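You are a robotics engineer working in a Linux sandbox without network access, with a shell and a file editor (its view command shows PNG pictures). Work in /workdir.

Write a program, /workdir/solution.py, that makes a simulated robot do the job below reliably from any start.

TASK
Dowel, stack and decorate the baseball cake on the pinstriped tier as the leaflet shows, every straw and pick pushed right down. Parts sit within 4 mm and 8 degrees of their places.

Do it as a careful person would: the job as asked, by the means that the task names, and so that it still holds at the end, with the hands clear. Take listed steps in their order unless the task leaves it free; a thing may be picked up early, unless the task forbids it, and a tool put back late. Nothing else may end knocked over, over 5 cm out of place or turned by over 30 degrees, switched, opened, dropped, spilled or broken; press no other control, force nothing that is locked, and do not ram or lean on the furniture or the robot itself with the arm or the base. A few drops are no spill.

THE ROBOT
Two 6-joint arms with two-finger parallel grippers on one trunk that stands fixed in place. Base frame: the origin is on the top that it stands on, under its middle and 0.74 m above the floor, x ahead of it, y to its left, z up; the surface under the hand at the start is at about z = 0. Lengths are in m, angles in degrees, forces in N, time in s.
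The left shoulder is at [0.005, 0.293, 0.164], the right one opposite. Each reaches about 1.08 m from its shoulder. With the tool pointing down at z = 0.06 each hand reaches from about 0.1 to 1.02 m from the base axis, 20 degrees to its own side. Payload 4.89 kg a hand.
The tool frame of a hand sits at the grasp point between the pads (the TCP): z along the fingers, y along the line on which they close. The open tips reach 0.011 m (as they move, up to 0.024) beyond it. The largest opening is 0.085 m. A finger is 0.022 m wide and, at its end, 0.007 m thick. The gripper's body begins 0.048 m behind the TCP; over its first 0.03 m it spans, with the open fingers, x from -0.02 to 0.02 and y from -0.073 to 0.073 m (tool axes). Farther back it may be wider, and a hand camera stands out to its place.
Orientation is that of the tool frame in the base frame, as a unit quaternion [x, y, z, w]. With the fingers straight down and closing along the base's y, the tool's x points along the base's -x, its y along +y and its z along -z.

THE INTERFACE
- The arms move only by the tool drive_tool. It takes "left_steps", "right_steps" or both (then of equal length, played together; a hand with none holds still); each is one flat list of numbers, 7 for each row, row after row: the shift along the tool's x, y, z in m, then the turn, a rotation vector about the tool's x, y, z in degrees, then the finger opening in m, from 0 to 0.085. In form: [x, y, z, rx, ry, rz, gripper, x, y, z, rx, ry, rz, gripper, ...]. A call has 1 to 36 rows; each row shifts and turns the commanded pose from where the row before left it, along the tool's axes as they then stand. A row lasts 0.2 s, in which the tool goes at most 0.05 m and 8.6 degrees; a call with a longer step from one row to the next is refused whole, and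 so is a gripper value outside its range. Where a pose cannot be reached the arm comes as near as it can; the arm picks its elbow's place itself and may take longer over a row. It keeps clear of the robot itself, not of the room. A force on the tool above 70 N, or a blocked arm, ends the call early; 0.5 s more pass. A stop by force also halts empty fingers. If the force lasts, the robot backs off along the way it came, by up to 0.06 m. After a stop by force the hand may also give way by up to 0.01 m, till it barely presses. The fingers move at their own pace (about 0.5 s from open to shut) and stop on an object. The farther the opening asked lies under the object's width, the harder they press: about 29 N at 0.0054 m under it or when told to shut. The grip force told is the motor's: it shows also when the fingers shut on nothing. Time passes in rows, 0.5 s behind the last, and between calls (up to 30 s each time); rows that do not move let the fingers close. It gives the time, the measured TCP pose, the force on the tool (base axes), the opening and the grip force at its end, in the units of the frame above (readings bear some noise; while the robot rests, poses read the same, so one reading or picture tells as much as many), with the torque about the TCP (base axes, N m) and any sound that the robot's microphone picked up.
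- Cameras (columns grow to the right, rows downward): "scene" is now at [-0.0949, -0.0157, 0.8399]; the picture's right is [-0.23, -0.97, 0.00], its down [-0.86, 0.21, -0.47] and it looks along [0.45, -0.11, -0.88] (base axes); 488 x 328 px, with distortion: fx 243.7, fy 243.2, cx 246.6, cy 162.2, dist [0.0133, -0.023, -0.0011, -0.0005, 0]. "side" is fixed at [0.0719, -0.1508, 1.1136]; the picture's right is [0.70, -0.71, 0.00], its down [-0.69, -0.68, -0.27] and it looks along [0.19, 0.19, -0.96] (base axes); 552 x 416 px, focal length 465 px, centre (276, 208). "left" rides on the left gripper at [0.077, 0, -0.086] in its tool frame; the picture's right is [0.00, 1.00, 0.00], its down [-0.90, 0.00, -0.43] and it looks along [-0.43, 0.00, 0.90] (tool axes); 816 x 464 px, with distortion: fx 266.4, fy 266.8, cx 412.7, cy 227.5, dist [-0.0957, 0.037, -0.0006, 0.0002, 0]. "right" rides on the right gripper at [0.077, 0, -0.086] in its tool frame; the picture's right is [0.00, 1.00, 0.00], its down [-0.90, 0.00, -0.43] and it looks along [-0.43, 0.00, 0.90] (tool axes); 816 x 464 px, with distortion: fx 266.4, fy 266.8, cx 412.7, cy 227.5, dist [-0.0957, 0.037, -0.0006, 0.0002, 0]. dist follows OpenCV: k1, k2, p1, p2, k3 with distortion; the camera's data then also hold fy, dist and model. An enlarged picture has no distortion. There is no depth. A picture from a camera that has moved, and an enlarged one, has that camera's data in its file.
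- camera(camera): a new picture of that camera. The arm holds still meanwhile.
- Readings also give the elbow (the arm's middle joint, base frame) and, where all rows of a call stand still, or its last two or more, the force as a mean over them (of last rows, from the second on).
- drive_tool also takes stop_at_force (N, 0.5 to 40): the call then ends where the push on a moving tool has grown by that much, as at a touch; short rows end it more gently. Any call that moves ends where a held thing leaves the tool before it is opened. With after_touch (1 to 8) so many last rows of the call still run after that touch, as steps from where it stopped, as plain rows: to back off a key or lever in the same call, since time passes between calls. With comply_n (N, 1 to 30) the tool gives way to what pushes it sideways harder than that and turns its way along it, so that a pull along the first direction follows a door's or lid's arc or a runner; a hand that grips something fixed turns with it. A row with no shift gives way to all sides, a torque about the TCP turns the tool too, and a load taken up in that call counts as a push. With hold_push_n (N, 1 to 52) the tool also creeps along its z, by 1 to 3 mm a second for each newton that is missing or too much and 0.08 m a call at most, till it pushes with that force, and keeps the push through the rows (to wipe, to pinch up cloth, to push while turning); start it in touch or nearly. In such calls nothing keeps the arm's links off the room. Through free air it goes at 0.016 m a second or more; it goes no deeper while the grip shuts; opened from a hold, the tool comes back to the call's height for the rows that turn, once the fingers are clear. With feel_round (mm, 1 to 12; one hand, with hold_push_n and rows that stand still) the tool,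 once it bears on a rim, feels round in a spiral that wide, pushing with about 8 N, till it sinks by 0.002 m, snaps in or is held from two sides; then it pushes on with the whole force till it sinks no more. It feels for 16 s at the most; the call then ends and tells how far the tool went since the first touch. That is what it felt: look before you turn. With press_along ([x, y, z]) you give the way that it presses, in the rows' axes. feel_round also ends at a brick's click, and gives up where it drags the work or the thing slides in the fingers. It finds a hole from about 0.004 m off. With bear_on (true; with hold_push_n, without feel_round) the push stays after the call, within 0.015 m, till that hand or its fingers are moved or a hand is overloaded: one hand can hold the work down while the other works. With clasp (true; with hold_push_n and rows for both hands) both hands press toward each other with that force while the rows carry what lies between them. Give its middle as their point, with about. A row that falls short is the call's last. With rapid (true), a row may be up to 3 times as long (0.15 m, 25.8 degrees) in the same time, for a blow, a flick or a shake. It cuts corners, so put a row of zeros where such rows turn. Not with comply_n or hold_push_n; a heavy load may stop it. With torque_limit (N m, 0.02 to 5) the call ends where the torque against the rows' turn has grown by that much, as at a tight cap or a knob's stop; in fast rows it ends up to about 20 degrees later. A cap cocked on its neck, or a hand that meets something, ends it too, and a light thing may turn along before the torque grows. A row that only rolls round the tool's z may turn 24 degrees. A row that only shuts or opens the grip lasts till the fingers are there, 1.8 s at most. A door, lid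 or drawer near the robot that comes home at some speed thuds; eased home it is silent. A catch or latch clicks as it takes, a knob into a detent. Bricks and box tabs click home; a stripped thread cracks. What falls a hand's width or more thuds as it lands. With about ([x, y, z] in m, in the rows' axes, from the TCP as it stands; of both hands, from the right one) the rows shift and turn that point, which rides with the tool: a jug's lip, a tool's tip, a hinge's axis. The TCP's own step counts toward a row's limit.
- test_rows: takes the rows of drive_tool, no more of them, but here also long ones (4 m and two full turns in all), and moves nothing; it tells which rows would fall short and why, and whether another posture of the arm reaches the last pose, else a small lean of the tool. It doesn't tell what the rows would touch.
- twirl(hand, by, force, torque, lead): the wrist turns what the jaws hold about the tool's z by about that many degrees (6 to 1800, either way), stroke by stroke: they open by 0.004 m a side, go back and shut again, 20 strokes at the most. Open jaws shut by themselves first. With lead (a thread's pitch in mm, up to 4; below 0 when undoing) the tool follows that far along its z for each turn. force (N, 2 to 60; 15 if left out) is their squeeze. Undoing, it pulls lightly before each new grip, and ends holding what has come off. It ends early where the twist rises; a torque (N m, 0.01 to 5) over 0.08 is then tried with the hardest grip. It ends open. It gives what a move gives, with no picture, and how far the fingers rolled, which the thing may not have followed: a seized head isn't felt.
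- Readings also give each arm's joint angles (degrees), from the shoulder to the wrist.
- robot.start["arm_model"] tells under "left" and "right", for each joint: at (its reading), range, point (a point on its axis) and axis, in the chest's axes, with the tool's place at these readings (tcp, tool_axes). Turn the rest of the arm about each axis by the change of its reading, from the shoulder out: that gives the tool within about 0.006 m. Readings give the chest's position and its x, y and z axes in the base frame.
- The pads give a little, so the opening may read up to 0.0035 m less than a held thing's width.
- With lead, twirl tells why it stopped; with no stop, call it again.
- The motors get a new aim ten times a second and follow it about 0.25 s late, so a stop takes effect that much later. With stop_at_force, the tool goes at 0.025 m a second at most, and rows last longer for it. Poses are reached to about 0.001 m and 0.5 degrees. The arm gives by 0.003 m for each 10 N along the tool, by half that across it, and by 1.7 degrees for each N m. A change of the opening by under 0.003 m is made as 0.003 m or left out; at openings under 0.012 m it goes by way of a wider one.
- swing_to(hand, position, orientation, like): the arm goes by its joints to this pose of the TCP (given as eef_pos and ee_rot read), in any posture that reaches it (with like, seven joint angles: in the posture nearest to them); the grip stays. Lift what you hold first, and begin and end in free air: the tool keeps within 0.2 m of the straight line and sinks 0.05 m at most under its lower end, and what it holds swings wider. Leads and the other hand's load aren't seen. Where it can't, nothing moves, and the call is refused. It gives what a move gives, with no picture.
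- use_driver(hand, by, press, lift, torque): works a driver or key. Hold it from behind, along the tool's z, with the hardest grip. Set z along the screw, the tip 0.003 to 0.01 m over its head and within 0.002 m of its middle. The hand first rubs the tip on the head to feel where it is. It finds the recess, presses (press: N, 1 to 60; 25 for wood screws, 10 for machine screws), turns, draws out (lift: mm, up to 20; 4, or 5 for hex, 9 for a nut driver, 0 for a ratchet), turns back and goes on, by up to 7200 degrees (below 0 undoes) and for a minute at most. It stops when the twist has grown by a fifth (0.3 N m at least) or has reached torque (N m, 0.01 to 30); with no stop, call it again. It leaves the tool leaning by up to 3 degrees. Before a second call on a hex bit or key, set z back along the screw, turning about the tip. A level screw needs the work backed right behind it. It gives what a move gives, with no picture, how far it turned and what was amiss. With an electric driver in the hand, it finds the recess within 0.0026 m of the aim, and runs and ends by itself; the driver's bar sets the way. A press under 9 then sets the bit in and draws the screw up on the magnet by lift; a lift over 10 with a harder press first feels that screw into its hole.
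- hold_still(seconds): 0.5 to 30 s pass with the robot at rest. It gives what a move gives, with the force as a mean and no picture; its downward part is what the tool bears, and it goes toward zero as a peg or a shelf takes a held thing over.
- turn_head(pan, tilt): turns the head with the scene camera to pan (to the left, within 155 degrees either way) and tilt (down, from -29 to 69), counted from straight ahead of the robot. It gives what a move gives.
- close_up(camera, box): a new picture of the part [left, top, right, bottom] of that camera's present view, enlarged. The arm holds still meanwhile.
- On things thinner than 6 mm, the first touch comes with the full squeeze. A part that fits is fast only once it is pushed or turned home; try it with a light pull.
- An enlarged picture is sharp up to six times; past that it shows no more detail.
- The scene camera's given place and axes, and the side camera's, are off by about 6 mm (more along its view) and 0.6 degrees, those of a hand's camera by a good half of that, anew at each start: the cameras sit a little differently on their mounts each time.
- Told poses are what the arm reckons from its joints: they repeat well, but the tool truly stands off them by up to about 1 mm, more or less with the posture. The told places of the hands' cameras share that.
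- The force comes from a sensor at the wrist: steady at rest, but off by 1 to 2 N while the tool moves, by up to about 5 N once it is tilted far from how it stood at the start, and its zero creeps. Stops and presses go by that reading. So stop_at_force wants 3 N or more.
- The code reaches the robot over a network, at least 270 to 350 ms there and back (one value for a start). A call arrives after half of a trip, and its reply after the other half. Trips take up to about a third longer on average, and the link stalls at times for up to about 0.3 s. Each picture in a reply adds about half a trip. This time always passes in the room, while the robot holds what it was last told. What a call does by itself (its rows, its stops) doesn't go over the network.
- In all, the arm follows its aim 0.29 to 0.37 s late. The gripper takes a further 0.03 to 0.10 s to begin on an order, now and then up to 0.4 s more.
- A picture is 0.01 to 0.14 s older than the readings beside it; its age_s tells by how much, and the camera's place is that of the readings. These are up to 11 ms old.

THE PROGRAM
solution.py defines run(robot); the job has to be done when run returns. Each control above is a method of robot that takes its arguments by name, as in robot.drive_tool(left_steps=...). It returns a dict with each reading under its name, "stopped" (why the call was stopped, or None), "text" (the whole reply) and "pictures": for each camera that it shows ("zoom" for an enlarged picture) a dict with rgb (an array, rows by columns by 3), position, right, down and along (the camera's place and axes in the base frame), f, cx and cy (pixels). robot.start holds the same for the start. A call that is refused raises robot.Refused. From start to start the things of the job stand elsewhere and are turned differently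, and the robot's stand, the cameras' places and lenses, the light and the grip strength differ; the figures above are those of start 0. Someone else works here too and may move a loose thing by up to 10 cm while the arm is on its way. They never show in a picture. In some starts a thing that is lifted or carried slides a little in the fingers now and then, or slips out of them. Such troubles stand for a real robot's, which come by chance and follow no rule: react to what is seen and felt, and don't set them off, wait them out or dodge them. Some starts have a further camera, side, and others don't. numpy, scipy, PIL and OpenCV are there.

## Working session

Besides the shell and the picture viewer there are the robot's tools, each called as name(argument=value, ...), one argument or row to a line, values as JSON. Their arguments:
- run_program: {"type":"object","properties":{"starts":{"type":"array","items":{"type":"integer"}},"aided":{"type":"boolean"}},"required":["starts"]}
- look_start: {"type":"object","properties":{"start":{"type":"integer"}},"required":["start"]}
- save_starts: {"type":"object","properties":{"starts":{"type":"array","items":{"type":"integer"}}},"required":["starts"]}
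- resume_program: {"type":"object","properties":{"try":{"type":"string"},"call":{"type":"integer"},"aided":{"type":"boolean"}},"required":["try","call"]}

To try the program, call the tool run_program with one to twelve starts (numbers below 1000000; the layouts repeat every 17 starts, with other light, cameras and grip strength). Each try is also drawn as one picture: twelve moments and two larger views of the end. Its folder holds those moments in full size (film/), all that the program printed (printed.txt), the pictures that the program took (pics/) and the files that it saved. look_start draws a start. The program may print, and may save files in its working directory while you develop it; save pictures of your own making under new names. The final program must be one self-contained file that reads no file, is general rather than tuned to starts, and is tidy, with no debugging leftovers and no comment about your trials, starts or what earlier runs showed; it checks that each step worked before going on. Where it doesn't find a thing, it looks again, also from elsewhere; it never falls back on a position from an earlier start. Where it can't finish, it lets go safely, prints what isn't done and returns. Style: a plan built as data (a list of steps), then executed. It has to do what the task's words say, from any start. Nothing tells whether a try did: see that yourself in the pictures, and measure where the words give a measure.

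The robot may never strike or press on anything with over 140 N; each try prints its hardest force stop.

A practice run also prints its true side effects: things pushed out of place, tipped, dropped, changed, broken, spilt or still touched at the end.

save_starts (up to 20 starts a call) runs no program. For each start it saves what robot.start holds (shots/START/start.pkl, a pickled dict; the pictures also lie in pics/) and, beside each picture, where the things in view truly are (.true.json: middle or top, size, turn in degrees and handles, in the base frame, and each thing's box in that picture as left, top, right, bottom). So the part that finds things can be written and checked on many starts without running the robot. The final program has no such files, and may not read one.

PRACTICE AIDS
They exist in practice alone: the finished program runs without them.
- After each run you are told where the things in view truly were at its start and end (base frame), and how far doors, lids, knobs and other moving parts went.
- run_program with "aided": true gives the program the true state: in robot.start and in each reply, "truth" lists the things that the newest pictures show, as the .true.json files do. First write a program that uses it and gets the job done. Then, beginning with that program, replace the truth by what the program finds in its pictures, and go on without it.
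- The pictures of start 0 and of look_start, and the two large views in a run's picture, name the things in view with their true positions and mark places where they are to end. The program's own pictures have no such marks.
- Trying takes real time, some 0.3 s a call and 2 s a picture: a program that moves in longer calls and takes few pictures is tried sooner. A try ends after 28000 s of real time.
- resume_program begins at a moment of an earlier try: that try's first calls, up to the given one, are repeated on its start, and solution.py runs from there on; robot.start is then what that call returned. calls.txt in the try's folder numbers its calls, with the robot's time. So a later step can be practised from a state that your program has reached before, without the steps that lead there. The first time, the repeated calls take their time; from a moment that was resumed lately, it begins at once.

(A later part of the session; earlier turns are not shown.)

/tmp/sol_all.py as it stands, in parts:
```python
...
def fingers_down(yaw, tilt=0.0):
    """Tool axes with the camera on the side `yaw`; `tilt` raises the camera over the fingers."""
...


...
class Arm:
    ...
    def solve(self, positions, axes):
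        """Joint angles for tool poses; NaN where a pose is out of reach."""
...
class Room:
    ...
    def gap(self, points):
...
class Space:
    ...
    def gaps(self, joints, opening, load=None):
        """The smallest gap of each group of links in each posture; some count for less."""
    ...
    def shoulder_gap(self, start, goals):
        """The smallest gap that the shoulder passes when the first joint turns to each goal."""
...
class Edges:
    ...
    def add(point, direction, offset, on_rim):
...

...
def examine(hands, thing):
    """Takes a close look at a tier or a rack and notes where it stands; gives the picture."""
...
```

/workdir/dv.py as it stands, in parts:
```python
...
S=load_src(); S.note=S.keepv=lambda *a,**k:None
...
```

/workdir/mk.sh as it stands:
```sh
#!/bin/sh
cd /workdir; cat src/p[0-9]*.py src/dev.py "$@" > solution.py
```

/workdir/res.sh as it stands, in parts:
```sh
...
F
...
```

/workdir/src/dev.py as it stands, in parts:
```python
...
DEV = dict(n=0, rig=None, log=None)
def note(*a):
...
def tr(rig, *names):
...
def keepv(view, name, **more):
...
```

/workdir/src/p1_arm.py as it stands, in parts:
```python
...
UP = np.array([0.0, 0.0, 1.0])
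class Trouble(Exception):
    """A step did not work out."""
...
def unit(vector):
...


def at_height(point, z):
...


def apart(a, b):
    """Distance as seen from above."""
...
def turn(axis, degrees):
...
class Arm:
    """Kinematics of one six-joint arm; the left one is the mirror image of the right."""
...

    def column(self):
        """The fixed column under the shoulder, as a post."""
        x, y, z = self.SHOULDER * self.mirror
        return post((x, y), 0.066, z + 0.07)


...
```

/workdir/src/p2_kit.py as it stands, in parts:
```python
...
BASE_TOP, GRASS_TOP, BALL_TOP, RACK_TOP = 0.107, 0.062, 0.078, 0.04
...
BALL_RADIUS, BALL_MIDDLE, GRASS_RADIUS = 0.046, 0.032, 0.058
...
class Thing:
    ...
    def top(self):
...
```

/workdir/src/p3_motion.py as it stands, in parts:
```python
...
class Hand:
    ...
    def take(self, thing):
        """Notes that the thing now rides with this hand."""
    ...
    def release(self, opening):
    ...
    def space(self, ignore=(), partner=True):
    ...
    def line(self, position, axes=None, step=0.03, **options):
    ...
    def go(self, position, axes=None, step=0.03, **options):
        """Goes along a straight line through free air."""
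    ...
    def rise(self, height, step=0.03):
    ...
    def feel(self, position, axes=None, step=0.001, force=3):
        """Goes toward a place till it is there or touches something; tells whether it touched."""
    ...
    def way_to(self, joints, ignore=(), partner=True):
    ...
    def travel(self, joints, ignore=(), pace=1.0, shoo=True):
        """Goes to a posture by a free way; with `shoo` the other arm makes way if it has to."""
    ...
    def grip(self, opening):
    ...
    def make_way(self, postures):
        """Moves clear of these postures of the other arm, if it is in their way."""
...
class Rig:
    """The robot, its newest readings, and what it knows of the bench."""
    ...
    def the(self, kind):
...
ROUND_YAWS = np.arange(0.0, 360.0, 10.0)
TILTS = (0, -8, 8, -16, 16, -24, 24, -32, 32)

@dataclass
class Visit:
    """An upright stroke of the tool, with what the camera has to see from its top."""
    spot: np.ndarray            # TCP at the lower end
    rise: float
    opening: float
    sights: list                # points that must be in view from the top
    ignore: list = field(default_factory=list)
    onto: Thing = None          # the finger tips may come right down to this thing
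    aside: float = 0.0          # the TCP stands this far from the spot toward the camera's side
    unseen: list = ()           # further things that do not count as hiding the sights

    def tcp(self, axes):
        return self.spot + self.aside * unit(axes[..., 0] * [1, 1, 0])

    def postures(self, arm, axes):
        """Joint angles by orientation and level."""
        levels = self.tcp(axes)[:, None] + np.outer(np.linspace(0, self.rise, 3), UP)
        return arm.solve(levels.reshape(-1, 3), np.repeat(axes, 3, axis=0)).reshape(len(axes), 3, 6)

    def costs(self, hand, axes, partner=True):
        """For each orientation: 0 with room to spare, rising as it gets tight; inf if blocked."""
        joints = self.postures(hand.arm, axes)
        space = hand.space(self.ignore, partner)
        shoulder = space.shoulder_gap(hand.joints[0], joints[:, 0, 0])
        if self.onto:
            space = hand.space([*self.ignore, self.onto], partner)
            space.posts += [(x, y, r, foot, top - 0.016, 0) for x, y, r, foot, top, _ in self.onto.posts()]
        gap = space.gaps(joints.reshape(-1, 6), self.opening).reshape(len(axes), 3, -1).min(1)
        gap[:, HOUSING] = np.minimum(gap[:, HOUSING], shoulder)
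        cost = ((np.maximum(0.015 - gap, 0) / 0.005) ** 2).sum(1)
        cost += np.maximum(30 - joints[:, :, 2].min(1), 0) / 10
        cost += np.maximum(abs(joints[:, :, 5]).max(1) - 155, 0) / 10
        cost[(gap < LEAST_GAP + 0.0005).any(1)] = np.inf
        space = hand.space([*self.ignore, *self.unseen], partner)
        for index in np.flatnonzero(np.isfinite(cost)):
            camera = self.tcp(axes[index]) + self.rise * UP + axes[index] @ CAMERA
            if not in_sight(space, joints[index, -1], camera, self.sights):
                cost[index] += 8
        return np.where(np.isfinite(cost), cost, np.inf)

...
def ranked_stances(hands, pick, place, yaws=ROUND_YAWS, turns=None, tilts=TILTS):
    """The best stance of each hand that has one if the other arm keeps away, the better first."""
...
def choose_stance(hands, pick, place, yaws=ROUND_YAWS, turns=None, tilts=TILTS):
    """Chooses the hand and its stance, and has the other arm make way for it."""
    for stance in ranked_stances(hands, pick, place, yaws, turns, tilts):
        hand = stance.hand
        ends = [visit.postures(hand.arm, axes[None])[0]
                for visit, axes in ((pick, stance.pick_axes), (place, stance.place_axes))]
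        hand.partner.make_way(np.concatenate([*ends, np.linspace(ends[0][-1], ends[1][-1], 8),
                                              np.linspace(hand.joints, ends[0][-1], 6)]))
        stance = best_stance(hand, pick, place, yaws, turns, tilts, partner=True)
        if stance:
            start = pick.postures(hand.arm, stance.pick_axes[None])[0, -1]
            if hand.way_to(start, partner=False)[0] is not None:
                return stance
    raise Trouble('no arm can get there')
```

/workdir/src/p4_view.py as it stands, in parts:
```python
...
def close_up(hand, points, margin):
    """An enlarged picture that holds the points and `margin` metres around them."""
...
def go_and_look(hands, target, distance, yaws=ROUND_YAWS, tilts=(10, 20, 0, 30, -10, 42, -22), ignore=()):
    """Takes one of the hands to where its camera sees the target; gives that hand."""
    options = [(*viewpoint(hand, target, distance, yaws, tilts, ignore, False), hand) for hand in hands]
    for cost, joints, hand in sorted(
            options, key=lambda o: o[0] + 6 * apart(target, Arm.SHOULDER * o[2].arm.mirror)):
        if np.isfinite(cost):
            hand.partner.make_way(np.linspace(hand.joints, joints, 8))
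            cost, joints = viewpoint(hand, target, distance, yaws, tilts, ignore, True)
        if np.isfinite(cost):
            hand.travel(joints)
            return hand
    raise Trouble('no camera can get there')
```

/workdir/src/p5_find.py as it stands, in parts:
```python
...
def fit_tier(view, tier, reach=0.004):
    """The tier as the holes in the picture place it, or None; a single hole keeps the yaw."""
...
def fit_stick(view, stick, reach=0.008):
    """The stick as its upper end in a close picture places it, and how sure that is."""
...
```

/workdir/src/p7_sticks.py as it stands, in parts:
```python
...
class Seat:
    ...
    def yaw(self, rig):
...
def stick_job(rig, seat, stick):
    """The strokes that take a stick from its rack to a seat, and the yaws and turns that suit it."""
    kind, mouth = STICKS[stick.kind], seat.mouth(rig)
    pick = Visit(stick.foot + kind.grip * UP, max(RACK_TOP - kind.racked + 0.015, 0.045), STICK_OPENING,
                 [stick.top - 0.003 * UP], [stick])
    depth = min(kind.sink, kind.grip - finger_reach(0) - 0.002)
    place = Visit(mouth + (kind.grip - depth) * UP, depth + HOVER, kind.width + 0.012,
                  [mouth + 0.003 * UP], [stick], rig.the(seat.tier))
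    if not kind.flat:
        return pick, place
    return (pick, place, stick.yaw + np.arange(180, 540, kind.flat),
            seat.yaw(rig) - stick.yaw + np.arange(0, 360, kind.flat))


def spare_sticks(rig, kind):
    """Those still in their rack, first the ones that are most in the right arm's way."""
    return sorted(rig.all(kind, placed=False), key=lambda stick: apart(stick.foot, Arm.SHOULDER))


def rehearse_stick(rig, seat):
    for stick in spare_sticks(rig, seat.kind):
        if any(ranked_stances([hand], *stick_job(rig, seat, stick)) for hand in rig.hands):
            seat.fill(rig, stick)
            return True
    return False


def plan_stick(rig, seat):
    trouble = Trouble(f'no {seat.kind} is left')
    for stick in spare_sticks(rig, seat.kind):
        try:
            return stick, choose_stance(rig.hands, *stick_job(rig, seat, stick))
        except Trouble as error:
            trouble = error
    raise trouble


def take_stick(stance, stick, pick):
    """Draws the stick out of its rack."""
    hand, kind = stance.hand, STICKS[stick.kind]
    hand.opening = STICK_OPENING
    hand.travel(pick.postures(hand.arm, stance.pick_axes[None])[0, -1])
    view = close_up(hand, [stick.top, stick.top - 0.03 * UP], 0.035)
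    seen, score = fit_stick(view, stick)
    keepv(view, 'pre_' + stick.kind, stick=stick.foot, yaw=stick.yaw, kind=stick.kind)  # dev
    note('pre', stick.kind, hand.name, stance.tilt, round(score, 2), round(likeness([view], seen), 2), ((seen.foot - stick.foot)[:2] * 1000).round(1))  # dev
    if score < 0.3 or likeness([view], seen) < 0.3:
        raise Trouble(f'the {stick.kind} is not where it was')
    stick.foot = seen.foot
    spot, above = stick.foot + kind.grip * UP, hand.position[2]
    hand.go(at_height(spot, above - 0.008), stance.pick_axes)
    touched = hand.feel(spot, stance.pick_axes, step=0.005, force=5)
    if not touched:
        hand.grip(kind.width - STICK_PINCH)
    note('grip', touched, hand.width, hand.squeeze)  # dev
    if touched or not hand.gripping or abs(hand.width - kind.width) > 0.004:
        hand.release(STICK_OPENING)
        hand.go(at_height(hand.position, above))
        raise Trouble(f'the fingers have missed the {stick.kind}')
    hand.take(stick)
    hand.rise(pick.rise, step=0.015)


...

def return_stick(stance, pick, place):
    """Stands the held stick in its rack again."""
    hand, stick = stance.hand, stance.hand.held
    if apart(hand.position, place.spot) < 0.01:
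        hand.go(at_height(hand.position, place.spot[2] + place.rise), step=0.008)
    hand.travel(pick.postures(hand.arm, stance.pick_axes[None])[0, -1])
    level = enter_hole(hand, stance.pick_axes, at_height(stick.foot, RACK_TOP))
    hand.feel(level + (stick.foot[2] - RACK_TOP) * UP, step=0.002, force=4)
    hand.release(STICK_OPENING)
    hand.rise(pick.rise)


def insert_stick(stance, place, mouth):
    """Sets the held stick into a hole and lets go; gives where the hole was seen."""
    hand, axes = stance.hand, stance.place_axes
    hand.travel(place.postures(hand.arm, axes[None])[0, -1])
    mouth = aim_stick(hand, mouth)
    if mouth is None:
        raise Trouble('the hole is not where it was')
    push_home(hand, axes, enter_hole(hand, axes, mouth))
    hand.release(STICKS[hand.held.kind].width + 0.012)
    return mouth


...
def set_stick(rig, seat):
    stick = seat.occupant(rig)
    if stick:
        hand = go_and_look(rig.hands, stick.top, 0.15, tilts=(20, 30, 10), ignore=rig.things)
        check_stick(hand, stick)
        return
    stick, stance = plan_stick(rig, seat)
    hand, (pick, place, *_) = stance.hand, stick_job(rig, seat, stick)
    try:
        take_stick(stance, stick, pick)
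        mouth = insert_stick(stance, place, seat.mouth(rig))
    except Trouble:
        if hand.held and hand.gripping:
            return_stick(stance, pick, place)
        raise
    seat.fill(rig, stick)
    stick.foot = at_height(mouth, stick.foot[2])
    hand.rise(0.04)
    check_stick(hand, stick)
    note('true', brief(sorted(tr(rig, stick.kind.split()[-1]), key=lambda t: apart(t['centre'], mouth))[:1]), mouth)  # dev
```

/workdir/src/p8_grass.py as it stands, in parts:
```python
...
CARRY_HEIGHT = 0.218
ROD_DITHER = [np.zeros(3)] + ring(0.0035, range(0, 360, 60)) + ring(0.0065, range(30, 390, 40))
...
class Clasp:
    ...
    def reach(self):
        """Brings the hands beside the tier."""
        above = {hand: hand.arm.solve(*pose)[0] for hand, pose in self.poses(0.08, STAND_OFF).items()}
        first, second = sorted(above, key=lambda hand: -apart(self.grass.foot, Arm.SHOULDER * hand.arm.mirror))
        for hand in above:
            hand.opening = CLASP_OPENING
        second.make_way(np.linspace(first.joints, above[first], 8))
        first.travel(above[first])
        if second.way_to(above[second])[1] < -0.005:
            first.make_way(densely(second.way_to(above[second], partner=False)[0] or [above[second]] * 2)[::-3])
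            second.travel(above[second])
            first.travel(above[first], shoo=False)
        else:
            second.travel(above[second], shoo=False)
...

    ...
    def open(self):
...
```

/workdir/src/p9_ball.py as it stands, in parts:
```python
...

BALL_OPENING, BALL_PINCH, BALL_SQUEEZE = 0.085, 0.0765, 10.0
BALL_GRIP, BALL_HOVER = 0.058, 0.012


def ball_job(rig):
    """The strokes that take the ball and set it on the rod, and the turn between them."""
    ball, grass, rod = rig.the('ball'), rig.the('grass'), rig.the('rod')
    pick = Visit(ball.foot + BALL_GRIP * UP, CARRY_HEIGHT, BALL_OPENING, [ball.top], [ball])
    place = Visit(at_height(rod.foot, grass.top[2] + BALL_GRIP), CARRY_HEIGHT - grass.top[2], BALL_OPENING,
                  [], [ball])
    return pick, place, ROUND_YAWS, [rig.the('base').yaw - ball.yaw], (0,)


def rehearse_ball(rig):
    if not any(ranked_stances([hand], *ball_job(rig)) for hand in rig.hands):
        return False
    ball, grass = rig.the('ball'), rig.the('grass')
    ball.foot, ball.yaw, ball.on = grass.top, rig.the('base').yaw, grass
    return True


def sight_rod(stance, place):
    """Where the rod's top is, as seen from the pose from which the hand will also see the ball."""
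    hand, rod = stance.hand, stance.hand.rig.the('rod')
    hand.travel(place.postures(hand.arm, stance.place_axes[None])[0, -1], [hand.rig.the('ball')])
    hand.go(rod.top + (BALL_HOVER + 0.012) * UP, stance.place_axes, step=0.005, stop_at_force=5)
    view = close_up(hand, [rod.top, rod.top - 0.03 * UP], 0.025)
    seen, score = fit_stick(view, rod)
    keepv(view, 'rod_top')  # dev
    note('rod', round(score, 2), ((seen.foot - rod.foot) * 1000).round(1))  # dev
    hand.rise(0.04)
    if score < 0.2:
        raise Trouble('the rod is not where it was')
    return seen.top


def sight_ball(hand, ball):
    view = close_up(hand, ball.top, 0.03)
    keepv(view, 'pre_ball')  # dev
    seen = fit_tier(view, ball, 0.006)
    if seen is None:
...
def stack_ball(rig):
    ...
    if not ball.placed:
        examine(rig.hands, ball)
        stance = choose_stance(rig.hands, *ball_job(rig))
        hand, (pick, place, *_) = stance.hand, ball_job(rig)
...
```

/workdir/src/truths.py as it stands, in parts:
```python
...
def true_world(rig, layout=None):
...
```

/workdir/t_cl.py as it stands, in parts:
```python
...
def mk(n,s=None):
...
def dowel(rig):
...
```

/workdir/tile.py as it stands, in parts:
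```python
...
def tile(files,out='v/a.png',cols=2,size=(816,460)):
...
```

```bash
cd /workdir && grep -v -E "carry|tip|grip" runs/029_start0/log.txt | cut -c1-190 | head -42; cat > t_b.py <<'E'
from t_cl import *
for n in range(17):
    rig=mk(n); dowel(rig); g=rig.the('grass'); b=rig.the('base'); g.foot=b.top
    pick,place,yaws,turns,tilts=S.ball_job(rig); h=rig.right; out=[]
    for v in (pick,place):
        ax=np.array([S.fingers_down(y) for y in yaws]); q=v.postures(h.arm,ax); gap=h.space(v.ignore,False).gaps(q.reshape(-1,6),0.085).reshape(36,3,-1).min(1)
        out.append((np.isfinite(v.costs(h,ax,False)).sum(),(gap.max(0)*1000).round().astype(int)[:4], round(h.space(v.ignore,False).shoulder_gap(h.joints[0],q[:1,0,0])[0]*1000)))
    print(n,out,[(s.hand.name,round(s.cost,1)) for s in S.ranked_stances(rig.hands,*S.ball_job(rig))])
E
python3 t_b.py
```

```text
 261 == grass tier
 264 measure grass 0.99 [0. 2.]
 264 (Side(azimuth=180, lean=38), Side(azimuth=360, lean=22)) 2.0398796344745733
 280 grass [1.7 0.9 0. ] -0.2
 286 grass [0.1 0.1 0. ] -0.3
 296 centre 0.67 [1.  0.9 0. ] gras[0.399, 0.171, 0.045] y-90.0 t1 z[0.012, 0.077]
 307 centre 0.61 [1.5 0.7 0. ] gras[0.36, -0.08, 0.247] y-89.0 t1 z[0.215, 0.28]
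 342 threaded 0.82 0.89765686
 367 measure grass 0.98 [ 2. -2.]
 367 stacked [-0.0199 -0.5031] -0.7135077118307436 pins[0.359, -0.081, 0.054] y-88.0 t0 z[0.0, 0.107] gras[0.359, -0.081, 0.138] y-89.0 t0 z[0.107, 0.169]
 367 == short straw 1
 376 pre short straw left 0 1.09 1.0 [ 0.3 -0.5]
 390 hole 0.97 [-1.  -1.2] 0.38
 398 entry False [ 0.2 -0.2 -3.8]
 402 home 36.6 False
 406 pride -0.0004115188554905697
 406 true shor[0.345, -0.108, 0.14] y82.0 t0 z[0.111, 0.169] [ 0.3444 -0.1091  0.169 ]
 406 == short straw 2
 411 pre short straw left 0 1.05 1.0 [ 0.3 -0.2]
 424 hole 0.99 [-1.  -0.6] 0.33
 432 entry False [-0.6 -0.2 -3.4]
 436 home 36.6 False
 440 pride 3.486483881135958e-18
 440 true shor[0.343, -0.055, 0.14] y144.0 t0 z[0.111, 0.169] [ 0.3433 -0.0548  0.169 ]
 440 == short straw 3
 445 pre short straw left -8 1.02 1.0 [-0.4  0.1]
 458 hole 0.95 [-1.4 -0.3] 0.25
 466 entry False [ 0.   0.1 -5.2]
 470 home 35.6 False
 474 pride -0.0009709033750527841
 474 true shor[0.39, -0.081, 0.14] y69.0 t0 z[0.111, 0.169] [ 0.3899 -0.0804  0.169 ]
 474 == ball
 478 measure ball 0.96 [0. 0.]
 478 TROUBLE no arm can get there
 478 == ball
 486 measure base 0.99 [0. 0.]
 490 measure ball 0.96 [0. 0.]
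 490 TROUBLE no arm can get there
 490 == ball
 494 measure base 0.99 [0. 0.]
 498 measure ball 0.95 [0. 0.]
 498 TROUBLE no arm can get there
0 [(np.int64(0), array([-6, 49, 23, 45]), -6), (np.int64(34), array([162, 130,  69,  37]), 184)] []
1 [(np.int64(34), array([143, 100,  34,  45]), 141), (np.int64(35), array([120,  96,  17,  37]), 243)] [('right', np.float64(0.1))]
2 [(np.int64(34), array([103,  83,  64,  45]), 103), (np.int64(34), array([162, 146,  96,  37]), 237)] [('right', np.float64(0.5))]
3 [(np.int64(34), array([118, 102,  36,  45]), 94), (np.int64(34), array([162, 128,  42,  37]), 229)] [('right', np.float64(0.4)), ('left', np.float64(0.5))]
4 [(np.int64(0), array([ -2,  37, 100,  45]), -2), (np.int64(34), array([ 93,  38, 177,  37]), 93)] []
5 [(np.int64(34), array([40, 60, 65, 45]), 49), (np.int64(34), array([162, 116,  32,  37]), 178)] [('right', np.float64(0.1)), ('left', np.float64(0.2))]
6 [(np.int64(34), array([75, 74, 39, 45]), 57), (np.int64(34), array([149, 117,  33,  37]), 215)] [('right', np.float64(0.3)), ('left', np.float64(0.2))]
7 [(np.int64(34), array([119,  92,  39,  45]), 119), (np.int64(34), array([162, 143, 207,  37]), 298)] [('right', np.float64(0.0))]
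8 [(np.int64(34), array([101,  84, 119,  45]), 101), (np.int64(34), array([162,  87, 214,  37]), 175)] [('right', np.float64(0.4))]
9 [(np.int64(34), array([162, 145,  79,  45]), 314), (np.int64(34), array([162, 147, 114,  37]), 372)] [('right', np.float64(0.3))]
10 [(np.int64(34), array([162, 133,  57,  45]), 229), (np.int64(34), array([162, 146,  85,  37]), 310)] [('right', np.float64(0.2))]
11 [(np.int64(34), array([162, 115,  67,  45]), 205), (np.int64(34), array([162, 131,  44,  37]), 283)] [('right', np.float64(0.5)), ('left', np.float64(2.1))]
12 [(np.int64(0), array([-5, 22, 87, 45]), -5), (np.int64(34), array([ 93,  37, 175,  37]), 92)] []
13 [(np.int64(34), array([162, 113,  67,  45]), 207), (np.int64(35), array([162, 105,  23,  37]), 342)] [('right', np.float64(0.5))]
14 [(np.int64(34), array([126,  91,  31,  45]), 126), (np.int64(34), array([162, 146, 111,  37]), 242)] [('right', np.float64(0.3))]
15 [(np.int64(34), array([162, 143,  98,  45]), 236), (np.int64(34), array([162, 147, 115,  37]), 268)] [('right', np.float64(0.4))]
16 [(np.int64(34), array([162, 102,  54,  45]), 152), (np.int64(34), array([162, 115,  31,  37]), 308)] [('right', np.float64(0.2)), ('left', np.float64(3.9))]
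```

```bash
cd /workdir && python3 - <<'E'
f='/workdir/src/p3_motion.py'; s=open(f).read()
s=s.replace("""    unseen: list = ()           # further things that do not count as hiding the sights

    def tcp(self, axes):
        return self.spot + self.aside * unit(axes[..., 0] * [1, 1, 0])
""","""    back: float = 0.0           # and this far back along the fingers
    unseen: list = ()           # further things that do not count as hiding the sights

    def tcp(self, axes):
        return self.spot + self.aside * unit(axes[..., 0] * [1, 1, 0]) - self.back * axes[..., 2]
""")
s=s[:s.index("@dataclass\nclass Stance")]+'''@dataclass
class Job:
    """Taking a thing and setting it down, with the ways to hold the tool that suit it."""
    pick: Visit
    place: Visit
    yaws: tuple = tuple(ROUND_YAWS)     # of the tool when it takes the thing
    turns: list = None                  # from there to setting it down; None for any
    tilts: tuple = TILTS
    tilt_axis: str = 'y'

    def axes(self, yaws, tilt):
        return np.array([fingers_down(yaw) for yaw in yaws]) @ turn(self.tilt_axis, tilt)


@dataclass
class Stance:
    """How one hand does a job."""
    job: Job
    hand: Hand
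    cost: float
    pick_axes: np.ndarray
    place_axes: np.ndarray

    picking = property(lambda self: self.job.pick.postures(self.hand.arm, self.pick_axes[None])[0])
    placing = property(lambda self: self.job.place.postures(self.hand.arm, self.place_axes[None])[0])


def best_stance(hand, job, partner):
    """The hand's cheapest stance for the job, or None."""
    best = None
    for tilt in job.tilts:
        if best and best.cost <= abs(tilt) / 12:
            break
        pick_axes = job.axes(job.yaws, tilt)
        pick_cost = job.pick.costs(hand, pick_axes, partner)
        if not np.isfinite(pick_cost).any():
            continue
        place_axes = job.axes(ROUND_YAWS if job.turns is None else np.add.outer(job.turns, job.yaws).ravel(), tilt)
        cost = pick_cost[:, None] + job.place.costs(hand, place_axes, partner) + abs(tilt) / 12
        if job.turns is not None:
            cost[np.tile(np.eye(len(job.yaws)) == 0, len(job.turns))] = np.inf
        rolls = [np.nan_to_num(visit.postures(hand.arm, axes)[:, 0, 5])
                 for visit, axes in ((job.pick, pick_axes), (job.place, place_axes))]
        cost += (abs(rolls[0] - hand.joints[5])[:, None] + abs(rolls[0][:, None] - rolls[1])) / 400
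        i, j = np.unravel_index(np.argmin(cost), cost.shape)
        if np.isfinite(cost[i, j]) and (best is None or cost[i, j] < best.cost):
            best = Stance(job, hand, cost[i, j], pick_axes[i], place_axes[j])
    return best


def can_do(rig, job):
    return any(best_stance(hand, job, partner=False) for hand in rig.hands)


def choose_stance(rig, job):
    """Chooses the hand and its stance, and has the other arm make way for it."""
    stances = filter(None, (best_stance(hand, job, partner=False) for hand in rig.hands))
    for stance in sorted(stances, key=lambda s: s.cost + 3 * s.hand.arm.distance(job.pick.spot)):
        hand, picking, placing = stance.hand, stance.picking, stance.placing
        hand.partner.make_way(np.concatenate([picking, placing, np.linspace(picking[-1], placing[-1], 8),
                                              np.linspace(hand.joints, picking[-1], 6)]))
        stance = best_stance(hand, job, partner=True)
        if stance and hand.way_to(stance.picking[-1], partner=False)[0] is not None:
            note('stance', hand.name, round(stance.cost, 1), round(np.degrees(np.arccos(-stance.pick_axes[2, 2]))))  # dev
            return stance
    raise Trouble('no arm can get there')
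'''
open(f,'w').write(s)
f='/workdir/src/p1_arm.py'; s=open(f).read()
s=s.replace('''    def column(self):''','''    def distance(self, point):
        return apart(point, self.SHOULDER * self.mirror)

    def column(self):''')
open(f,'w').write(s)
f='/workdir/src/p4_view.py'; s=open(f).read()
s=s.replace("""    for cost, joints, hand in sorted(
            options, key=lambda o: o[0] + 6 * apart(target, Arm.SHOULDER * o[2].arm.mirror)):
""","""    for cost, joints, hand in sorted(options, key=lambda option: option[0] + 6 * option[2].arm.distance(target)):
""")
open(f,'w').write(s)
f='/workdir/src/p8_grass.py'; s=open(f).read()
s=s.replace("-apart(self.grass.foot, Arm.SHOULDER * hand.arm.mirror))","-hand.arm.distance(self.grass.foot))")
open(f,'w').write(s)

f='/workdir/src/p7_sticks.py'; s=open(f).read()
s=s.replace('''    """The strokes that take a stick from its rack to a seat, and the yaws and turns that suit it."""
''','')
s=s.replace("""        return pick, place
    return (pick, place, stick.yaw + np.arange(180, 540, kind.flat),
            seat.yaw(rig) - stick.yaw + np.arange(0, 360, kind.flat))""","""        return Job(pick, place)
    return Job(pick, place, stick.yaw + np.arange(180, 540, kind.flat),
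               seat.yaw(rig) - stick.yaw + np.arange(0, 360, kind.flat))""")
s=s.replace("key=lambda stick: apart(stick.foot, Arm.SHOULDER))","key=lambda stick: rig.right.arm.distance(stick.foot))")
s=s.replace("if any(ranked_stances([hand], *stick_job(rig, seat, stick)) for hand in rig.hands):","if can_do(rig, stick_job(rig, seat, stick)):")
s=s.replace("choose_stance(rig.hands, *stick_job(rig, seat, stick))","choose_stance(rig, stick_job(rig, seat, stick))")
s=s.replace("def take_stick(stance, stick, pick):","def take_stick(stance, stick):")
s=s.replace("hand.travel(pick.postures(hand.arm, stance.pick_axes[None])[0, -1])","hand.travel(stance.picking[-1])")
s=s.replace("hand.name, stance.tilt, round(score","round(score")
s=s.replace("    hand.rise(pick.rise, step=0.015)","    hand.rise(stance.job.pick.rise, step=0.015)")
s=s.replace("""def return_stick(stance, pick, place):""","def return_stick(stance):")
s=s.replace("    hand, stick = stance.hand, stance.hand.held\n","    hand, stick, place = stance.hand, stance.hand.held, stance.job.place\n")
s=s.replace("    hand.rise(pick.rise)\n","    hand.rise(stance.job.pick.rise)\n")
s=s.replace("def insert_stick(stance, place, mouth):","def insert_stick(stance, mouth):")
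s=s.replace("hand.travel(place.postures(hand.arm, axes[None])[0, -1])","hand.travel(stance.placing[-1])")
s=s.replace("    hand, (pick, place, *_) = stance.hand, stick_job(rig, seat, stick)\n","    hand = stance.hand\n")
s=s.replace("take_stick(stance, stick, pick)","take_stick(stance, stick)").replace("insert_stick(stance, place, seat","insert_stick(stance, seat").replace("return_stick(stance, pick, place)","return_stick(stance)")
open(f,'w').write(s)

f='/workdir/src/p9_ball.py'; s=open(f).read()
s=s[:s.index("BALL_OPENING, BALL_PINCH")]+'''BALL_OPENING, BALL_PINCH, BALL_SQUEEZE = 0.085, 0.0765, 10.0
BALL_GRIP, BALL_LOOK = 0.026, 0.07      # from the ball's middle back to the TCP


def ball_job(rig):
    ball, grass, rod = rig.the('ball'), rig.the('grass'), rig.the('rod')
    pick = Visit(ball.foot + BALL_MIDDLE * UP, CARRY_HEIGHT, BALL_OPENING, [ball.top], [ball], back=BALL_GRIP)
    place = Visit(at_height(rod.foot, grass.top[2] + BALL_MIDDLE), CARRY_HEIGHT - grass.top[2], BALL_OPENING,
                  [], [ball], back=BALL_GRIP)
    return Job(pick, place, turns=[rig.the('base').yaw - ball.yaw], tilts=(0, 6, -6, 11, -11), tilt_axis='x')


def rehearse_ball(rig):
    if not can_do(rig, ball_job(rig)):
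        return False
    ball, grass = rig.the('ball'), rig.the('grass')
    ball.foot, ball.yaw, ball.on = grass.top, rig.the('base').yaw, grass
    return True


def behind(top, axes, distance):
    """The TCP's place at this distance from the middle of a ball with this top."""
    return top + (BALL_MIDDLE - BALL_TOP) * UP - distance * axes[:, 2]


def sight_rod(stance):
    """Where the rod's top is, as seen from the pose from which the hand will also see the ball's top."""
    hand, axes, rod = stance.hand, stance.place_axes, stance.hand.rig.the('rod')
    hand.travel(stance.placing[-1])
    try:
        hand.go(behind(rod.top, axes, BALL_LOOK), axes, step=0.005, stop_at_force=5)
        view = close_up(hand, [rod.top, rod.top - 0.03 * UP], 0.025)
    finally:
        hand.rise(0.04)
    seen, score = fit_stick(view, rod)
    keepv(view, 'rod_top')  # dev
    note('rod', round(score, 2), ((seen.foot - rod.foot) * 1000).round(1))  # dev
    if score < 0.2:
        raise Trouble('the rod is not where it was')
    return seen.top


def sight_ball(hand, ball):
    view = close_up(hand, ball.top, 0.03)
    keepv(view, 'pre_ball')  # dev
    seen = fit_tier(view, ball, 0.006)
    if seen is None:
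        raise Trouble('the ball is not where it was')
    note('ball', ((seen.foot - ball.foot) * 1000).round(1))  # dev
    ball.foot = seen.foot


def take_ball(stance):
    """Pinches the ball above its widest part, no harder than it takes, and lifts it straight up."""
    hand, axes, ball = stance.hand, stance.pick_axes, stance.hand.rig.the('ball')
    hand.travel(stance.picking[1])
    try:
        sight_ball(hand, ball)
        hand.go(behind(ball.top, axes, BALL_LOOK), axes, step=0.005, stop_at_force=4)
        sight_ball(hand, ball)
        hand.go(behind(ball.top, axes, BALL_GRIP + 0.008), axes, step=0.003, stop_at_force=4)
        hand.feel(behind(ball.top, axes, BALL_GRIP - 0.004), axes)
        for opening in BALL_PINCH - np.array([0, 0.003, 0.006]):
            hand.grip(opening)
            note('pinch', ((hand.position - ball.foot) * 1000).round(1), hand.width, hand.squeeze)  # dev
            if hand.squeeze > BALL_SQUEEZE * (1 if opening == BALL_PINCH else 0.5):
                break
        if not hand.gripping:
            raise Trouble('the fingers have missed the ball')
        hand.take(ball)
        hand.rise(0.03, step=0.004)
        hand.rise(CARRY_HEIGHT - 0.03, step=0.012)
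    except Trouble:
        if not hand.gripping:
            hand.release(BALL_OPENING)
            hand.go(at_height(hand.position, max(hand.position[2], 0.16)))
        raise


def thread_ball(hand, axes, rod_top, seat):
    """Lowers the held ball over the rod till it sits at the height `seat`."""
    for offset in ROD_DITHER:
        level = rod_top + offset - axes @ hand.hold
        touched = (hand.feel(level + 0.008 * UP, axes, step=0.003)
                   or hand.feel(level - 0.008 * UP, axes, step=0.0008))
        note('thread', touched, ((hand.position - level) * 1000).round(1), hand.squeeze)  # dev
        if not touched:
            hand.feel(level + (seat - rod_top[2] - 0.004) * UP, axes, force=4)
            note('seat', hand.held_foot, hand.squeeze, hand.force)  # dev
            if hand.held_foot[2] < seat + 0.012:
                return
        hand.go(level + 0.014 * UP, step=0.004)
    raise Trouble('the ball does not find the rod')


def leave_ball(hand):
    hand.release(BALL_OPENING)
    hand.go(hand.position - 0.07 * hand.axes[:, 2], step=0.012)


def return_ball(stance):
    """Sets the held ball down where it stood."""
    hand, spot = stance.hand, stance.job.pick.tcp(stance.pick_axes)
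    if apart(hand.position, spot) > 0.015:
        hand.go(at_height(hand.position, spot[2] + CARRY_HEIGHT), step=0.008)
        hand.travel(stance.picking[-1], pace=0.4)
    hand.go(at_height(hand.position, spot[2] + 0.015), step=0.012)
    hand.feel(at_height(hand.position, spot[2] - 0.005))
    leave_ball(hand)


def stack_ball(rig):
    ball, grass, base = rig.the('ball'), rig.the('grass'), rig.the('base')
    if not ball.placed:
        examine(rig.hands, ball)
        stance = choose_stance(rig, ball_job(rig))
        hand = stance.hand
        hand.opening = BALL_OPENING
        rod_top = sight_rod(stance)
        try:
            take_ball(stance)
            hand.travel(stance.placing[-1], pace=0.4)
            thread_ball(hand, stance.place_axes, rod_top, grass.top[2])
        except Trouble:
            if hand.held and hand.gripping:
                return_ball(stance)
            raise
        ball.foot, ball.yaw, ball.on = at_height(hand.held_foot, grass.top[2]), base.yaw, grass
        leave_ball(hand)
'''+s[s.index("    examine(rig.hands, ball)\n    note('stacked'"):]
open(f,'w').write(s)
E
./res.sh 029_start0 "short straw 3"
```

```text
193 474.0 s drive_tool
```

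resume_program(
  try="029_start0",
  call=193,
  aided=true,
)

```text
start 0: the program ran to its end; ended at 1356 s after 350 calls; force stops 0; side effects: none; picture: runs/030_start0/film.png
truly, at the start (base frame, m): pinstriped tier middle [0.359, -0.081, 0.054], turned -88.0 degrees; grass tier middle [0.398, 0.171, 0.031], turned -90.0 degrees; baseball tier middle [0.427, -0.385, 0.039], turned -58.0 degrees; long dowel straw middle [0.157, 0.104, 0.067], turned 93.0 degrees; long dowel straw middle [0.197, 0.199, 0.067], turned 93.0 degrees; long dowel straw middle [0.2, 0.153, 0.067], turned 93.0 degrees; long dowel straw middle [0.203, 0.107, 0.067], turned 93.0 degrees; short dowel straw middle [0.148, 0.242, 0.049], turned 93.0 degrees; short dowel straw middle [0.151, 0.196, 0.049], turned 93.0 degrees; short dowel straw middle [0.154, 0.15, 0.049], turned 93.0 degrees; centre rod middle [0.194, 0.245, 0.099], turned 93.0 degrees; bat candle middle [0.159, -0.284, 0.063], turned 118.0 degrees; bat candle middle [0.181, -0.325, 0.063], turned 118.0 degrees; bat candle middle [0.202, -0.365, 0.063], turned 118.0 degrees; bat candle middle [0.224, -0.406, 0.063], turned 118.0 degrees; bat candle middle [0.221, -0.303, 0.063], turned 118.0 degrees
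truly, at the end (base frame, m): pinstriped tier middle [0.359, -0.08, 0.054], turned -88.0 degrees; grass tier middle [0.358, -0.081, 0.138], turned -90.0 degrees; baseball tier middle [0.358, -0.08, 0.208], turned -89.0 degrees; long dowel straw middle [0.389, -0.109, 0.059], turned 103.0 degrees; long dowel straw middle [0.327, -0.051, 0.059], turned 79.0 degrees; long dowel straw middle [0.329, -0.112, 0.059], turned 80.0 degrees; long dowel straw middle [0.389, -0.049, 0.059], turned 99.0 degrees; short dowel straw middle [0.39, -0.081, 0.14], turned 67.0 degrees; short dowel straw middle [0.342, -0.054, 0.14], turned 143.0 degrees; short dowel straw middle [0.343, -0.109, 0.14], turned 91.0 degrees; centre rod middle [0.358, -0.081, 0.106], turned 61.0 degrees; bat candle middle [0.323, -0.159, 0.128], turned 128.0 degrees; bat candle middle [0.287, -0.128, 0.128], turned -72.0 degrees; bat candle middle [0.273, -0.083, 0.128], turned -43.0 degrees; bat candle middle [0.284, -0.037, 0.128], turned -133.0 degrees; bat candle middle [0.318, -0.004, 0.128], turned 94.0 degrees
ball: the ball has slipped out
ball: the ball has slipped out
ball: the ball has slipped out
ball: the ball has slipped out
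ball: the ball has slipped out
candle 5: the candle does not go down
candle 5: the candle does not go down
done
```

```bash
cd /workdir && grep -v -E "carry|grip" runs/030_start0/log.txt | cut -c1-170 | head -90
```

```text
 474 == ball
 478 measure ball 0.96 [0. 0.]
 483 stance right 1.1 6
 493 rod 0.67 [-0.2 -0.7  0. ]
 497 ball [0.4 0.  0. ]
 502 ball [-0.3  0.1  0. ]
 511 pinch [ 0.7  3.5 64.2] 0.0789 6.9
 512 pinch [ 0.6  3.8 65.1] 0.0771 14.8
 518 TROUBLE the ball has slipped out
 518 == ball
 522 measure base 0.99 [0. 0.]
 525 measure ball 0.95 [0. 0.]
 525 stance right 1.1 11
 536 rod 0.66 [ 0.  -0.6  0. ]
 540 ball [ 0.2 -0.1  0. ]
 545 ball [ 0.1 -0.1  0. ]
 555 pinch [-0.6  5.1 60.9] 0.0801 14.0
 560 TROUBLE the ball has slipped out
 560 == ball
 564 measure base 0.99 [0. 0.]
 568 measure ball 0.95 [ 0. -2.]
 568 stance right 1.1 11
 579 rod 0.66 [ 0.  -0.7  0. ]
 582 ball [0.3 0.  0. ]
 587 ball [-0.2  0.1  0. ]
 597 pinch [-0.4  5.5 61.3] 0.0795 10.5
 602 TROUBLE the ball has slipped out
 602 == ball
 606 measure base 0.99 [0. 0.]
 610 measure ball 0.96 [ 0. -2.]
 610 stance right 1.1 11
 621 rod 0.67 [-0.4 -0.4  0. ]
 625 ball [ 0.3 -0.1  0. ]
 630 ball [-0.1  0.2  0. ]
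 639 pinch [-1.5  4.5 60.7] 0.0795 13.7
 645 TROUBLE the ball has slipped out
 645 == ball
 649 measure base 0.99 [0. 0.]
 653 measure ball 0.96 [ 0. -2.]
 653 stance right 1.1 11
 664 rod 0.65 [-0.1 -0.4  0. ]
 668 ball [0.5 0.  0. ]
 672 ball [0.1 0.  0. ]
 682 pinch [-0.9  5.1 60.9] 0.0795 13.8
 688 TROUBLE the ball has slipped out
 688 == ball
 691 measure base 1.0 [0. 0.]
 695 measure ball 0.97 [ 0. -4.]
 695 stance right 1.1 11
 706 rod 0.65 [-0.3 -0.3  0. ]
 710 ball [ 0.2 -0.1  0. ]
 715 ball [ 0.  -0.2  0. ]
 725 pinch [-0.9  5.1 59.7] 0.0795 14.0
 747 thread False [ 0.4  0.1 -8.5] 13.3
 753 seat [ 0.3607 -0.0811  0.1693] 13.6 [-0.7 -0.1 -1.7]
 759 measure ball 0.97 [0. 2.]
 759 stacked [1.1276 0.9075] 0.11721311805422374 pins[0.359, -0.081, 0.054] y-88.0 t0 z[0.0, 0.107] base[0.36, -0.08, 0.208] y-88.0 t0 z[0.169, 0.247]
 759 == candle 1
 764 stance left 1.6 8
 769 pre candle 0.8 1.0 [-1.1 -0.4]
 786 tip 0.15 [(2.3, 0.51), (-3.2, 0.9)] 1.7
 786 hole 1.08 [-1.8 -1.3] 0.28
 794 entry False [ 0.8  0.6 -4.2]
 800 home 22.1 True
 804 stands 1.08 1.0 [ 0.1 -0.3]
 804 true bat [0.273, -0.084, 0.128] y-42.0 t0 z[0.085, 0.171] [ 0.2724 -0.0844  0.107 ]
 804 == candle 2
 804 stance left 2.1 0
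 810 pre candle 0.81 1.0 [-1.3 -1.2]
 827 tip 0.25 [(-2.1, 0.31)] 2.8
 827 hole 1.07 [-1.7 -0.8] 0.27
 834 entry True [-0.4 -0.1 -2. ]
 836 tip 0.22 [(0.2, 1.05), (-4.0, 0.62)] -1.8
 836 hole 1.05 [ 0.1 -0.2] 0.32
 844 entry False [-0.4 -0.1 -4.2]
 850 home 20.2 True
 853 stands 0.88 1.0 [0.3 0.8]
 853 true bat [0.288, -0.129, 0.128] y-72.0 t0 z[0.085, 0.171] [ 0.2871 -0.1291  0.107 ]
 853 == candle 3
 853 stance left 2.0 8
 862 pre candle 0.8 1.0 [-1.8 -1. ]
 879 tip 0.21 [(0.1, 0.92), (-5.2, 1.21)] -0.8
 879 hole 1.03 [-1.2 -1.2] 0.27
 887 entry False [ 0.6 -0.3 -5.3]
 893 home 22.2 True
 897 stands 0.8 1.0 [0.1 0. ]
 897 true bat [0.284, -0.038, 0.128] y-132.0 t0 z[0.085, 0.171] [ 0.2846 -0.0384  0.107 ]
 897 == candle 4
 897 stance left 1.3 8
 903 pre candle 0.77 1.0 [-1.1 -0.8]
```

```bash
cd /workdir && cat > e19.py <<'E'
def run(robot):
    rig = DEV['rig'] = Rig(robot); n = true_world(rig); h = rig.right; ball = rig.the('ball')
    def seen():
        close_up(h, h.position, 0.09); return tr(rig, 'baseball')[0]
    h.opening = 0.085
    h.travel(h.arm.solve(ball.foot + 0.14 * UP, fingers_down(180))[0])
    for lean, force, centre, sq in [(0, 3, 0, 1), (0, 3, 1, 1), (0, 6, 0, 1), (0, 6, 1, 1), (0, 9, 1, 1), (10, 3, 1, 1), (10, 6, 1, 1), (10, 9, 1, 1)]:
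        axes = fingers_down(180) @ turn('x', lean)
        t = seen(); ball.foot = at_height(t['centre'], 0); mid = ball.foot + BALL_MIDDLE * UP; top = ball.top + [0, 0.0015, 0]
        depth = lambda: round(float((mid - h.position) @ axes[:, 2]) * 1000, 1)
        h.go(behind(top, axes, 0.05), axes); h.go(behind(top, axes, 0.036), axes, step=0.004); f0 = h.force
        o = [lean, force, centre]
        h.feel(behind(top, axes, 0.018), axes, force=3 if centre else force); o += [depth(), (h.force - f0).round(1)]
        if centre:
            h.go(h.position - 0.001 * axes[:, 2]); h.grip(0.079); h.grip(0.085)
            h.feel(behind(top, axes, 0.014), axes, force=force); o += [depth(), (h.force - f0).round(1), h.width]
        h.grip(0.0765); o += ['|', depth(), h.width, h.squeeze, (h.force - f0).round(1)]; p = h.position
        s = h.line(p + 0.012 * UP, axes, step=0.003); t = seen(); o += ['|', bool(s), h.width, h.squeeze, round((t['foot_top_z'][0] - (h.position - p)[2]) * 1000, 1)]
        if h.gripping:
            for k in range(3): h.line(p + 0.012 * UP + [0.03 * (k % 2), 0, 0.01 * (k % 2)], axes, step=0.015)
            t = seen(); o += ['|', h.width, h.squeeze, round((t['foot_top_z'][0] - (h.position - p)[2]) * 1000, 1), t['tilt']]
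            if h.gripping: h.feel(p - 0.002 * UP)
        h.grip(0.085); h.line(h.position - 0.04 * axes[:, 2]); note(*o)
E
./mk.sh src/truths.py e19.py
```

```text
(no output)
```

run_program(
  starts=[1,9],
  aided=true,
)

```text
start 1: the program ran to its end; ended at 251 s after 127 calls; force stops 0; side effects: none; picture: runs/031_start1/film.png
truly, at the start (base frame, m): pinstriped tier middle [0.329, -0.012, 0.054], turned -91.0 degrees; grass tier middle [0.416, 0.222, 0.031], turned -84.0 degrees; baseball tier middle [0.577, -0.231, 0.039], turned -160.0 degrees; long dowel straw middle [0.234, 0.173, 0.067], turned 93.0 degrees; long dowel straw middle [0.276, 0.267, 0.067], turned 93.0 degrees; long dowel straw middle [0.278, 0.221, 0.067], turned 93.0 degrees; long dowel straw middle [0.28, 0.175, 0.067], turned 93.0 degrees; short dowel straw middle [0.228, 0.311, 0.049], turned 93.0 degrees; short dowel straw middle [0.23, 0.265, 0.049], turned 93.0 degrees; short dowel straw middle [0.232, 0.219, 0.049], turned 93.0 degrees; centre rod middle [0.274, 0.313, 0.099], turned 93.0 degrees; bat candle middle [0.266, -0.213, 0.063], turned 61.0 degrees; bat candle middle [0.244, -0.253, 0.063], turned 61.0 degrees; bat candle middle [0.221, -0.294, 0.063], turned 61.0 degrees; bat candle middle [0.199, -0.334, 0.063], turned 61.0 degrees; bat candle middle [0.284, -0.275, 0.063], turned 61.0 degrees
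truly, at the end (base frame, m): pinstriped tier middle [0.329, -0.012, 0.054], turned -91.0 degrees; grass tier middle [0.416, 0.222, 0.031], turned -84.0 degrees; baseball tier middle [0.552, -0.181, 0.039], turned -162.0 degrees; long dowel straw middle [0.234, 0.173, 0.067], turned 93.0 degrees; long dowel straw middle [0.276, 0.267, 0.067], turned 93.0 degrees; long dowel straw middle [0.278, 0.221, 0.067], turned 93.0 degrees; long dowel straw middle [0.28, 0.175, 0.067], turned 93.0 degrees; short dowel straw middle [0.228, 0.311, 0.049], turned 93.0 degrees; short dowel straw middle [0.23, 0.265, 0.049], turned 93.0 degrees; short dowel straw middle [0.232, 0.219, 0.049], turned 93.0 degrees; centre rod middle [0.274, 0.313, 0.099], turned 93.0 degrees; bat candle middle [0.266, -0.213, 0.063], turned 61.0 degrees; bat candle middle [0.244, -0.253, 0.063], turned 61.0 degrees; bat candle middle [0.221, -0.294, 0.063], turned 61.0 degrees; bat candle middle [0.199, -0.334, 0.063], turned 61.0 degrees; bat candle middle [0.284, -0.275, 0.063], turned 61.0 degrees

start 9: the program ran to its end; ended at 234 s after 126 calls; force stops 0; side effects: none; picture: runs/031_start9/film.png
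truly, at the start (base frame, m): pinstriped tier middle [0.39, -0.124, 0.054], turned -90.0 degrees; grass tier middle [0.433, 0.146, 0.031], turned -93.0 degrees; baseball tier middle [0.566, -0.334, 0.039], turned -18.0 degrees; long dowel straw middle [0.197, 0.059, 0.067], turned 107.0 degrees; long dowel straw middle [0.214, 0.161, 0.067], turned 107.0 degrees; long dowel straw middle [0.227, 0.117, 0.067], turned 107.0 degrees; long dowel straw middle [0.241, 0.073, 0.067], turned 107.0 degrees; short dowel straw middle [0.156, 0.191, 0.049], turned 107.0 degrees; short dowel straw middle [0.17, 0.147, 0.049], turned 107.0 degrees; short dowel straw middle [0.183, 0.103, 0.049], turned 107.0 degrees; centre rod middle [0.2, 0.205, 0.099], turned 107.0 degrees; bat candle middle [0.289, -0.353, 0.063], turned 84.0 degrees; bat candle middle [0.284, -0.399, 0.063], turned 84.0 degrees; bat candle middle [0.279, -0.444, 0.063], turned 84.0 degrees; bat candle middle [0.274, -0.49, 0.063], turned 84.0 degrees; bat candle middle [0.33, -0.404, 0.063], turned 84.0 degrees
truly, at the end (base frame, m): pinstriped tier middle [0.39, -0.124, 0.054], turned -90.0 degrees; grass tier middle [0.433, 0.146, 0.031], turned -93.0 degrees; baseball tier middle [0.581, -0.327, 0.039], turned -12.0 degrees; long dowel straw middle [0.197, 0.059, 0.067], turned 107.0 degrees; long dowel straw middle [0.214, 0.161, 0.067], turned 107.0 degrees; long dowel straw middle [0.227, 0.117, 0.067], turned 107.0 degrees; long dowel straw middle [0.241, 0.073, 0.067], turned 107.0 degrees; short dowel straw middle [0.156, 0.191, 0.049], turned 107.0 degrees; short dowel straw middle [0.17, 0.147, 0.049], turned 107.0 degrees; short dowel straw middle [0.183, 0.103, 0.049], turned 107.0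 degrees; centre rod middle [0.2, 0.205, 0.099], turned 107.0 degrees; bat candle middle [0.289, -0.353, 0.063], turned 84.0 degrees; bat candle middle [0.284, -0.399, 0.063], turned 84.0 degrees; bat candle middle [0.279, -0.444, 0.063], turned 84.0 degrees; bat candle middle [0.274, -0.49, 0.063], turned 84.0 degrees; bat candle middle [0.33, -0.404, 0.063], turned 84.0 degrees
```

```bash
cd /workdir && cat runs/031_start*/log.txt | cut -c1-190
```

```text
  18 0 3 0 30.2 [ 0.3 -0.4  0.9] | 32.1 0.0792 8.1 [0.2 1.  3. ] | True 0.0764 0.1 -9.3
  54 0 3 1 30.3 [ 0.  -0.5  0.2] 27.3 [-0.3 -0.3  0. ] 0.0851 | 28.8 0.0804 13.0 [-0.3  0.9  3.2] | False 0.0801 11.9 -0.4 | 0.0801 11.5 -0.0 0
  70 0 6 0 27.2 [-0.2 -0.2 -0.7] | 28.8 0.0804 10.9 [0.  0.5 2.8] | True 0.0764 0.0 -10.5
 106 0 6 1 29.0 [-0.1 -0.4  0. ] 26.1 [ 0.  -0.1 -0.5] 0.0857 | 28.2 0.0804 13.0 [-0.6  0.6  3. ] | False 0.0804 12.5 -0.4 | 0.0804 12.1 -0.2 1
 143 0 9 1 29.1 [0.1 0.4 0.2] 23.4 [0.  0.9 0. ] 0.0857 | 24.8 0.0812 14.6 [ 0.  -0.6  3. ] | False 0.0804 13.6 -0.5 | 0.0804 13.4 -1.4 1
 179 10 3 1 28.2 [ 0.2 -0.1 -0.4] 26.5 [-0.2  0.   0.2] 0.0851 | 27.9 0.0801 9.4 [-1.3 -1.1  3.7] | False 0.0801 8.4 -0.9 | 0.0801 9.1 -0.4 1
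 215 10 6 1 26.4 [ 0.  -0.4 -0.1] 26.3 [-0.4  0.   0.4] 0.0851 | 27.8 0.0795 11.3 [-1.5  0.3  3. ] | False 0.0795 10.4 -0.8 | 0.0795 10.8 -0.3 0
 251 10 9 1 27.7 [ 0.2 -0.4  0.1] 21.6 [ 0.1 -0.1 -1. ] 0.0857 | 22.5 0.0815 15.6 [-0.6 -1.3  2.7] | False 0.0812 14.2 -0.7 | 0.0812 14.2 -0.6 1
  18 0 3 0 30.7 [-0.2 -0.7  0.1] | 32.1 0.0797 5.2 [-0.6 -1.1  4. ] | True 0.0769 0.1 -8.1
  48 0 3 1 28.7 [-0.4 -0.8  0.4] 27.4 [-0.6 -0.6 -0.1] 0.0853 | 28.3 0.0812 9.0 [ 0.1 -0.2  4.8] | False 0.0809 8.6 0.4 | 0.0763 0.1 -12.3 0
  75 0 6 0 26.6 [-0.3 -0.4  0. ] | 28.3 0.0803 8.1 [ 1.4 -1.   2.6] | False 0.0803 7.4 0.4 | 0.0803 7.6 0.2 0
 109 0 6 1 25.7 [-0.3 -0.4  0.4] 23.5 [ 0.2 -0.1 -0.1] 0.0856 | 25.1 0.0812 11.4 [0.1 0.9 2.7] | False 0.0812 9.9 -0.9 | 0.0812 10.5 -0.9 1
 144 0 9 1 26.3 [-0.2  0.1 -0.1] 23.9 [ 0.   0.4 -0.5] 0.0853 | 25.5 0.0812 10.4 [-1.2  0.1  5.2] | False 0.0809 10.2 -0.9 | 0.0809 9.5 -0.3 1
 166 10 3 1 28.9 [ 0.  -0.4 -0.4] 27.8 [-0.1  0.  -0.7] 0.0853 | 29.3 0.08 6.9 [-1.   1.1  2.8] | True 0.0763 0.1 -10.7
 199 10 6 1 27.6 [-0.1 -0.7  0.2] 25.7 [ 0.2 -0.1 -0.2] 0.0853 | 27.3 0.0809 8.1 [-1.   0.   5.2] | False 0.0803 8.0 -1.0 | 0.0803 7.5 -1.7 1
 234 10 9 1 29.4 [ 0.   0.  -0.3] 21.9 [ 0.3 -0.6  1.1] 0.0856 | 22.9 0.0825 11.7 [ 0.3 -0.3  2.9] | False 0.0822 10.9 -0.9 | 0.0822 11.2 -1.7 1
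```

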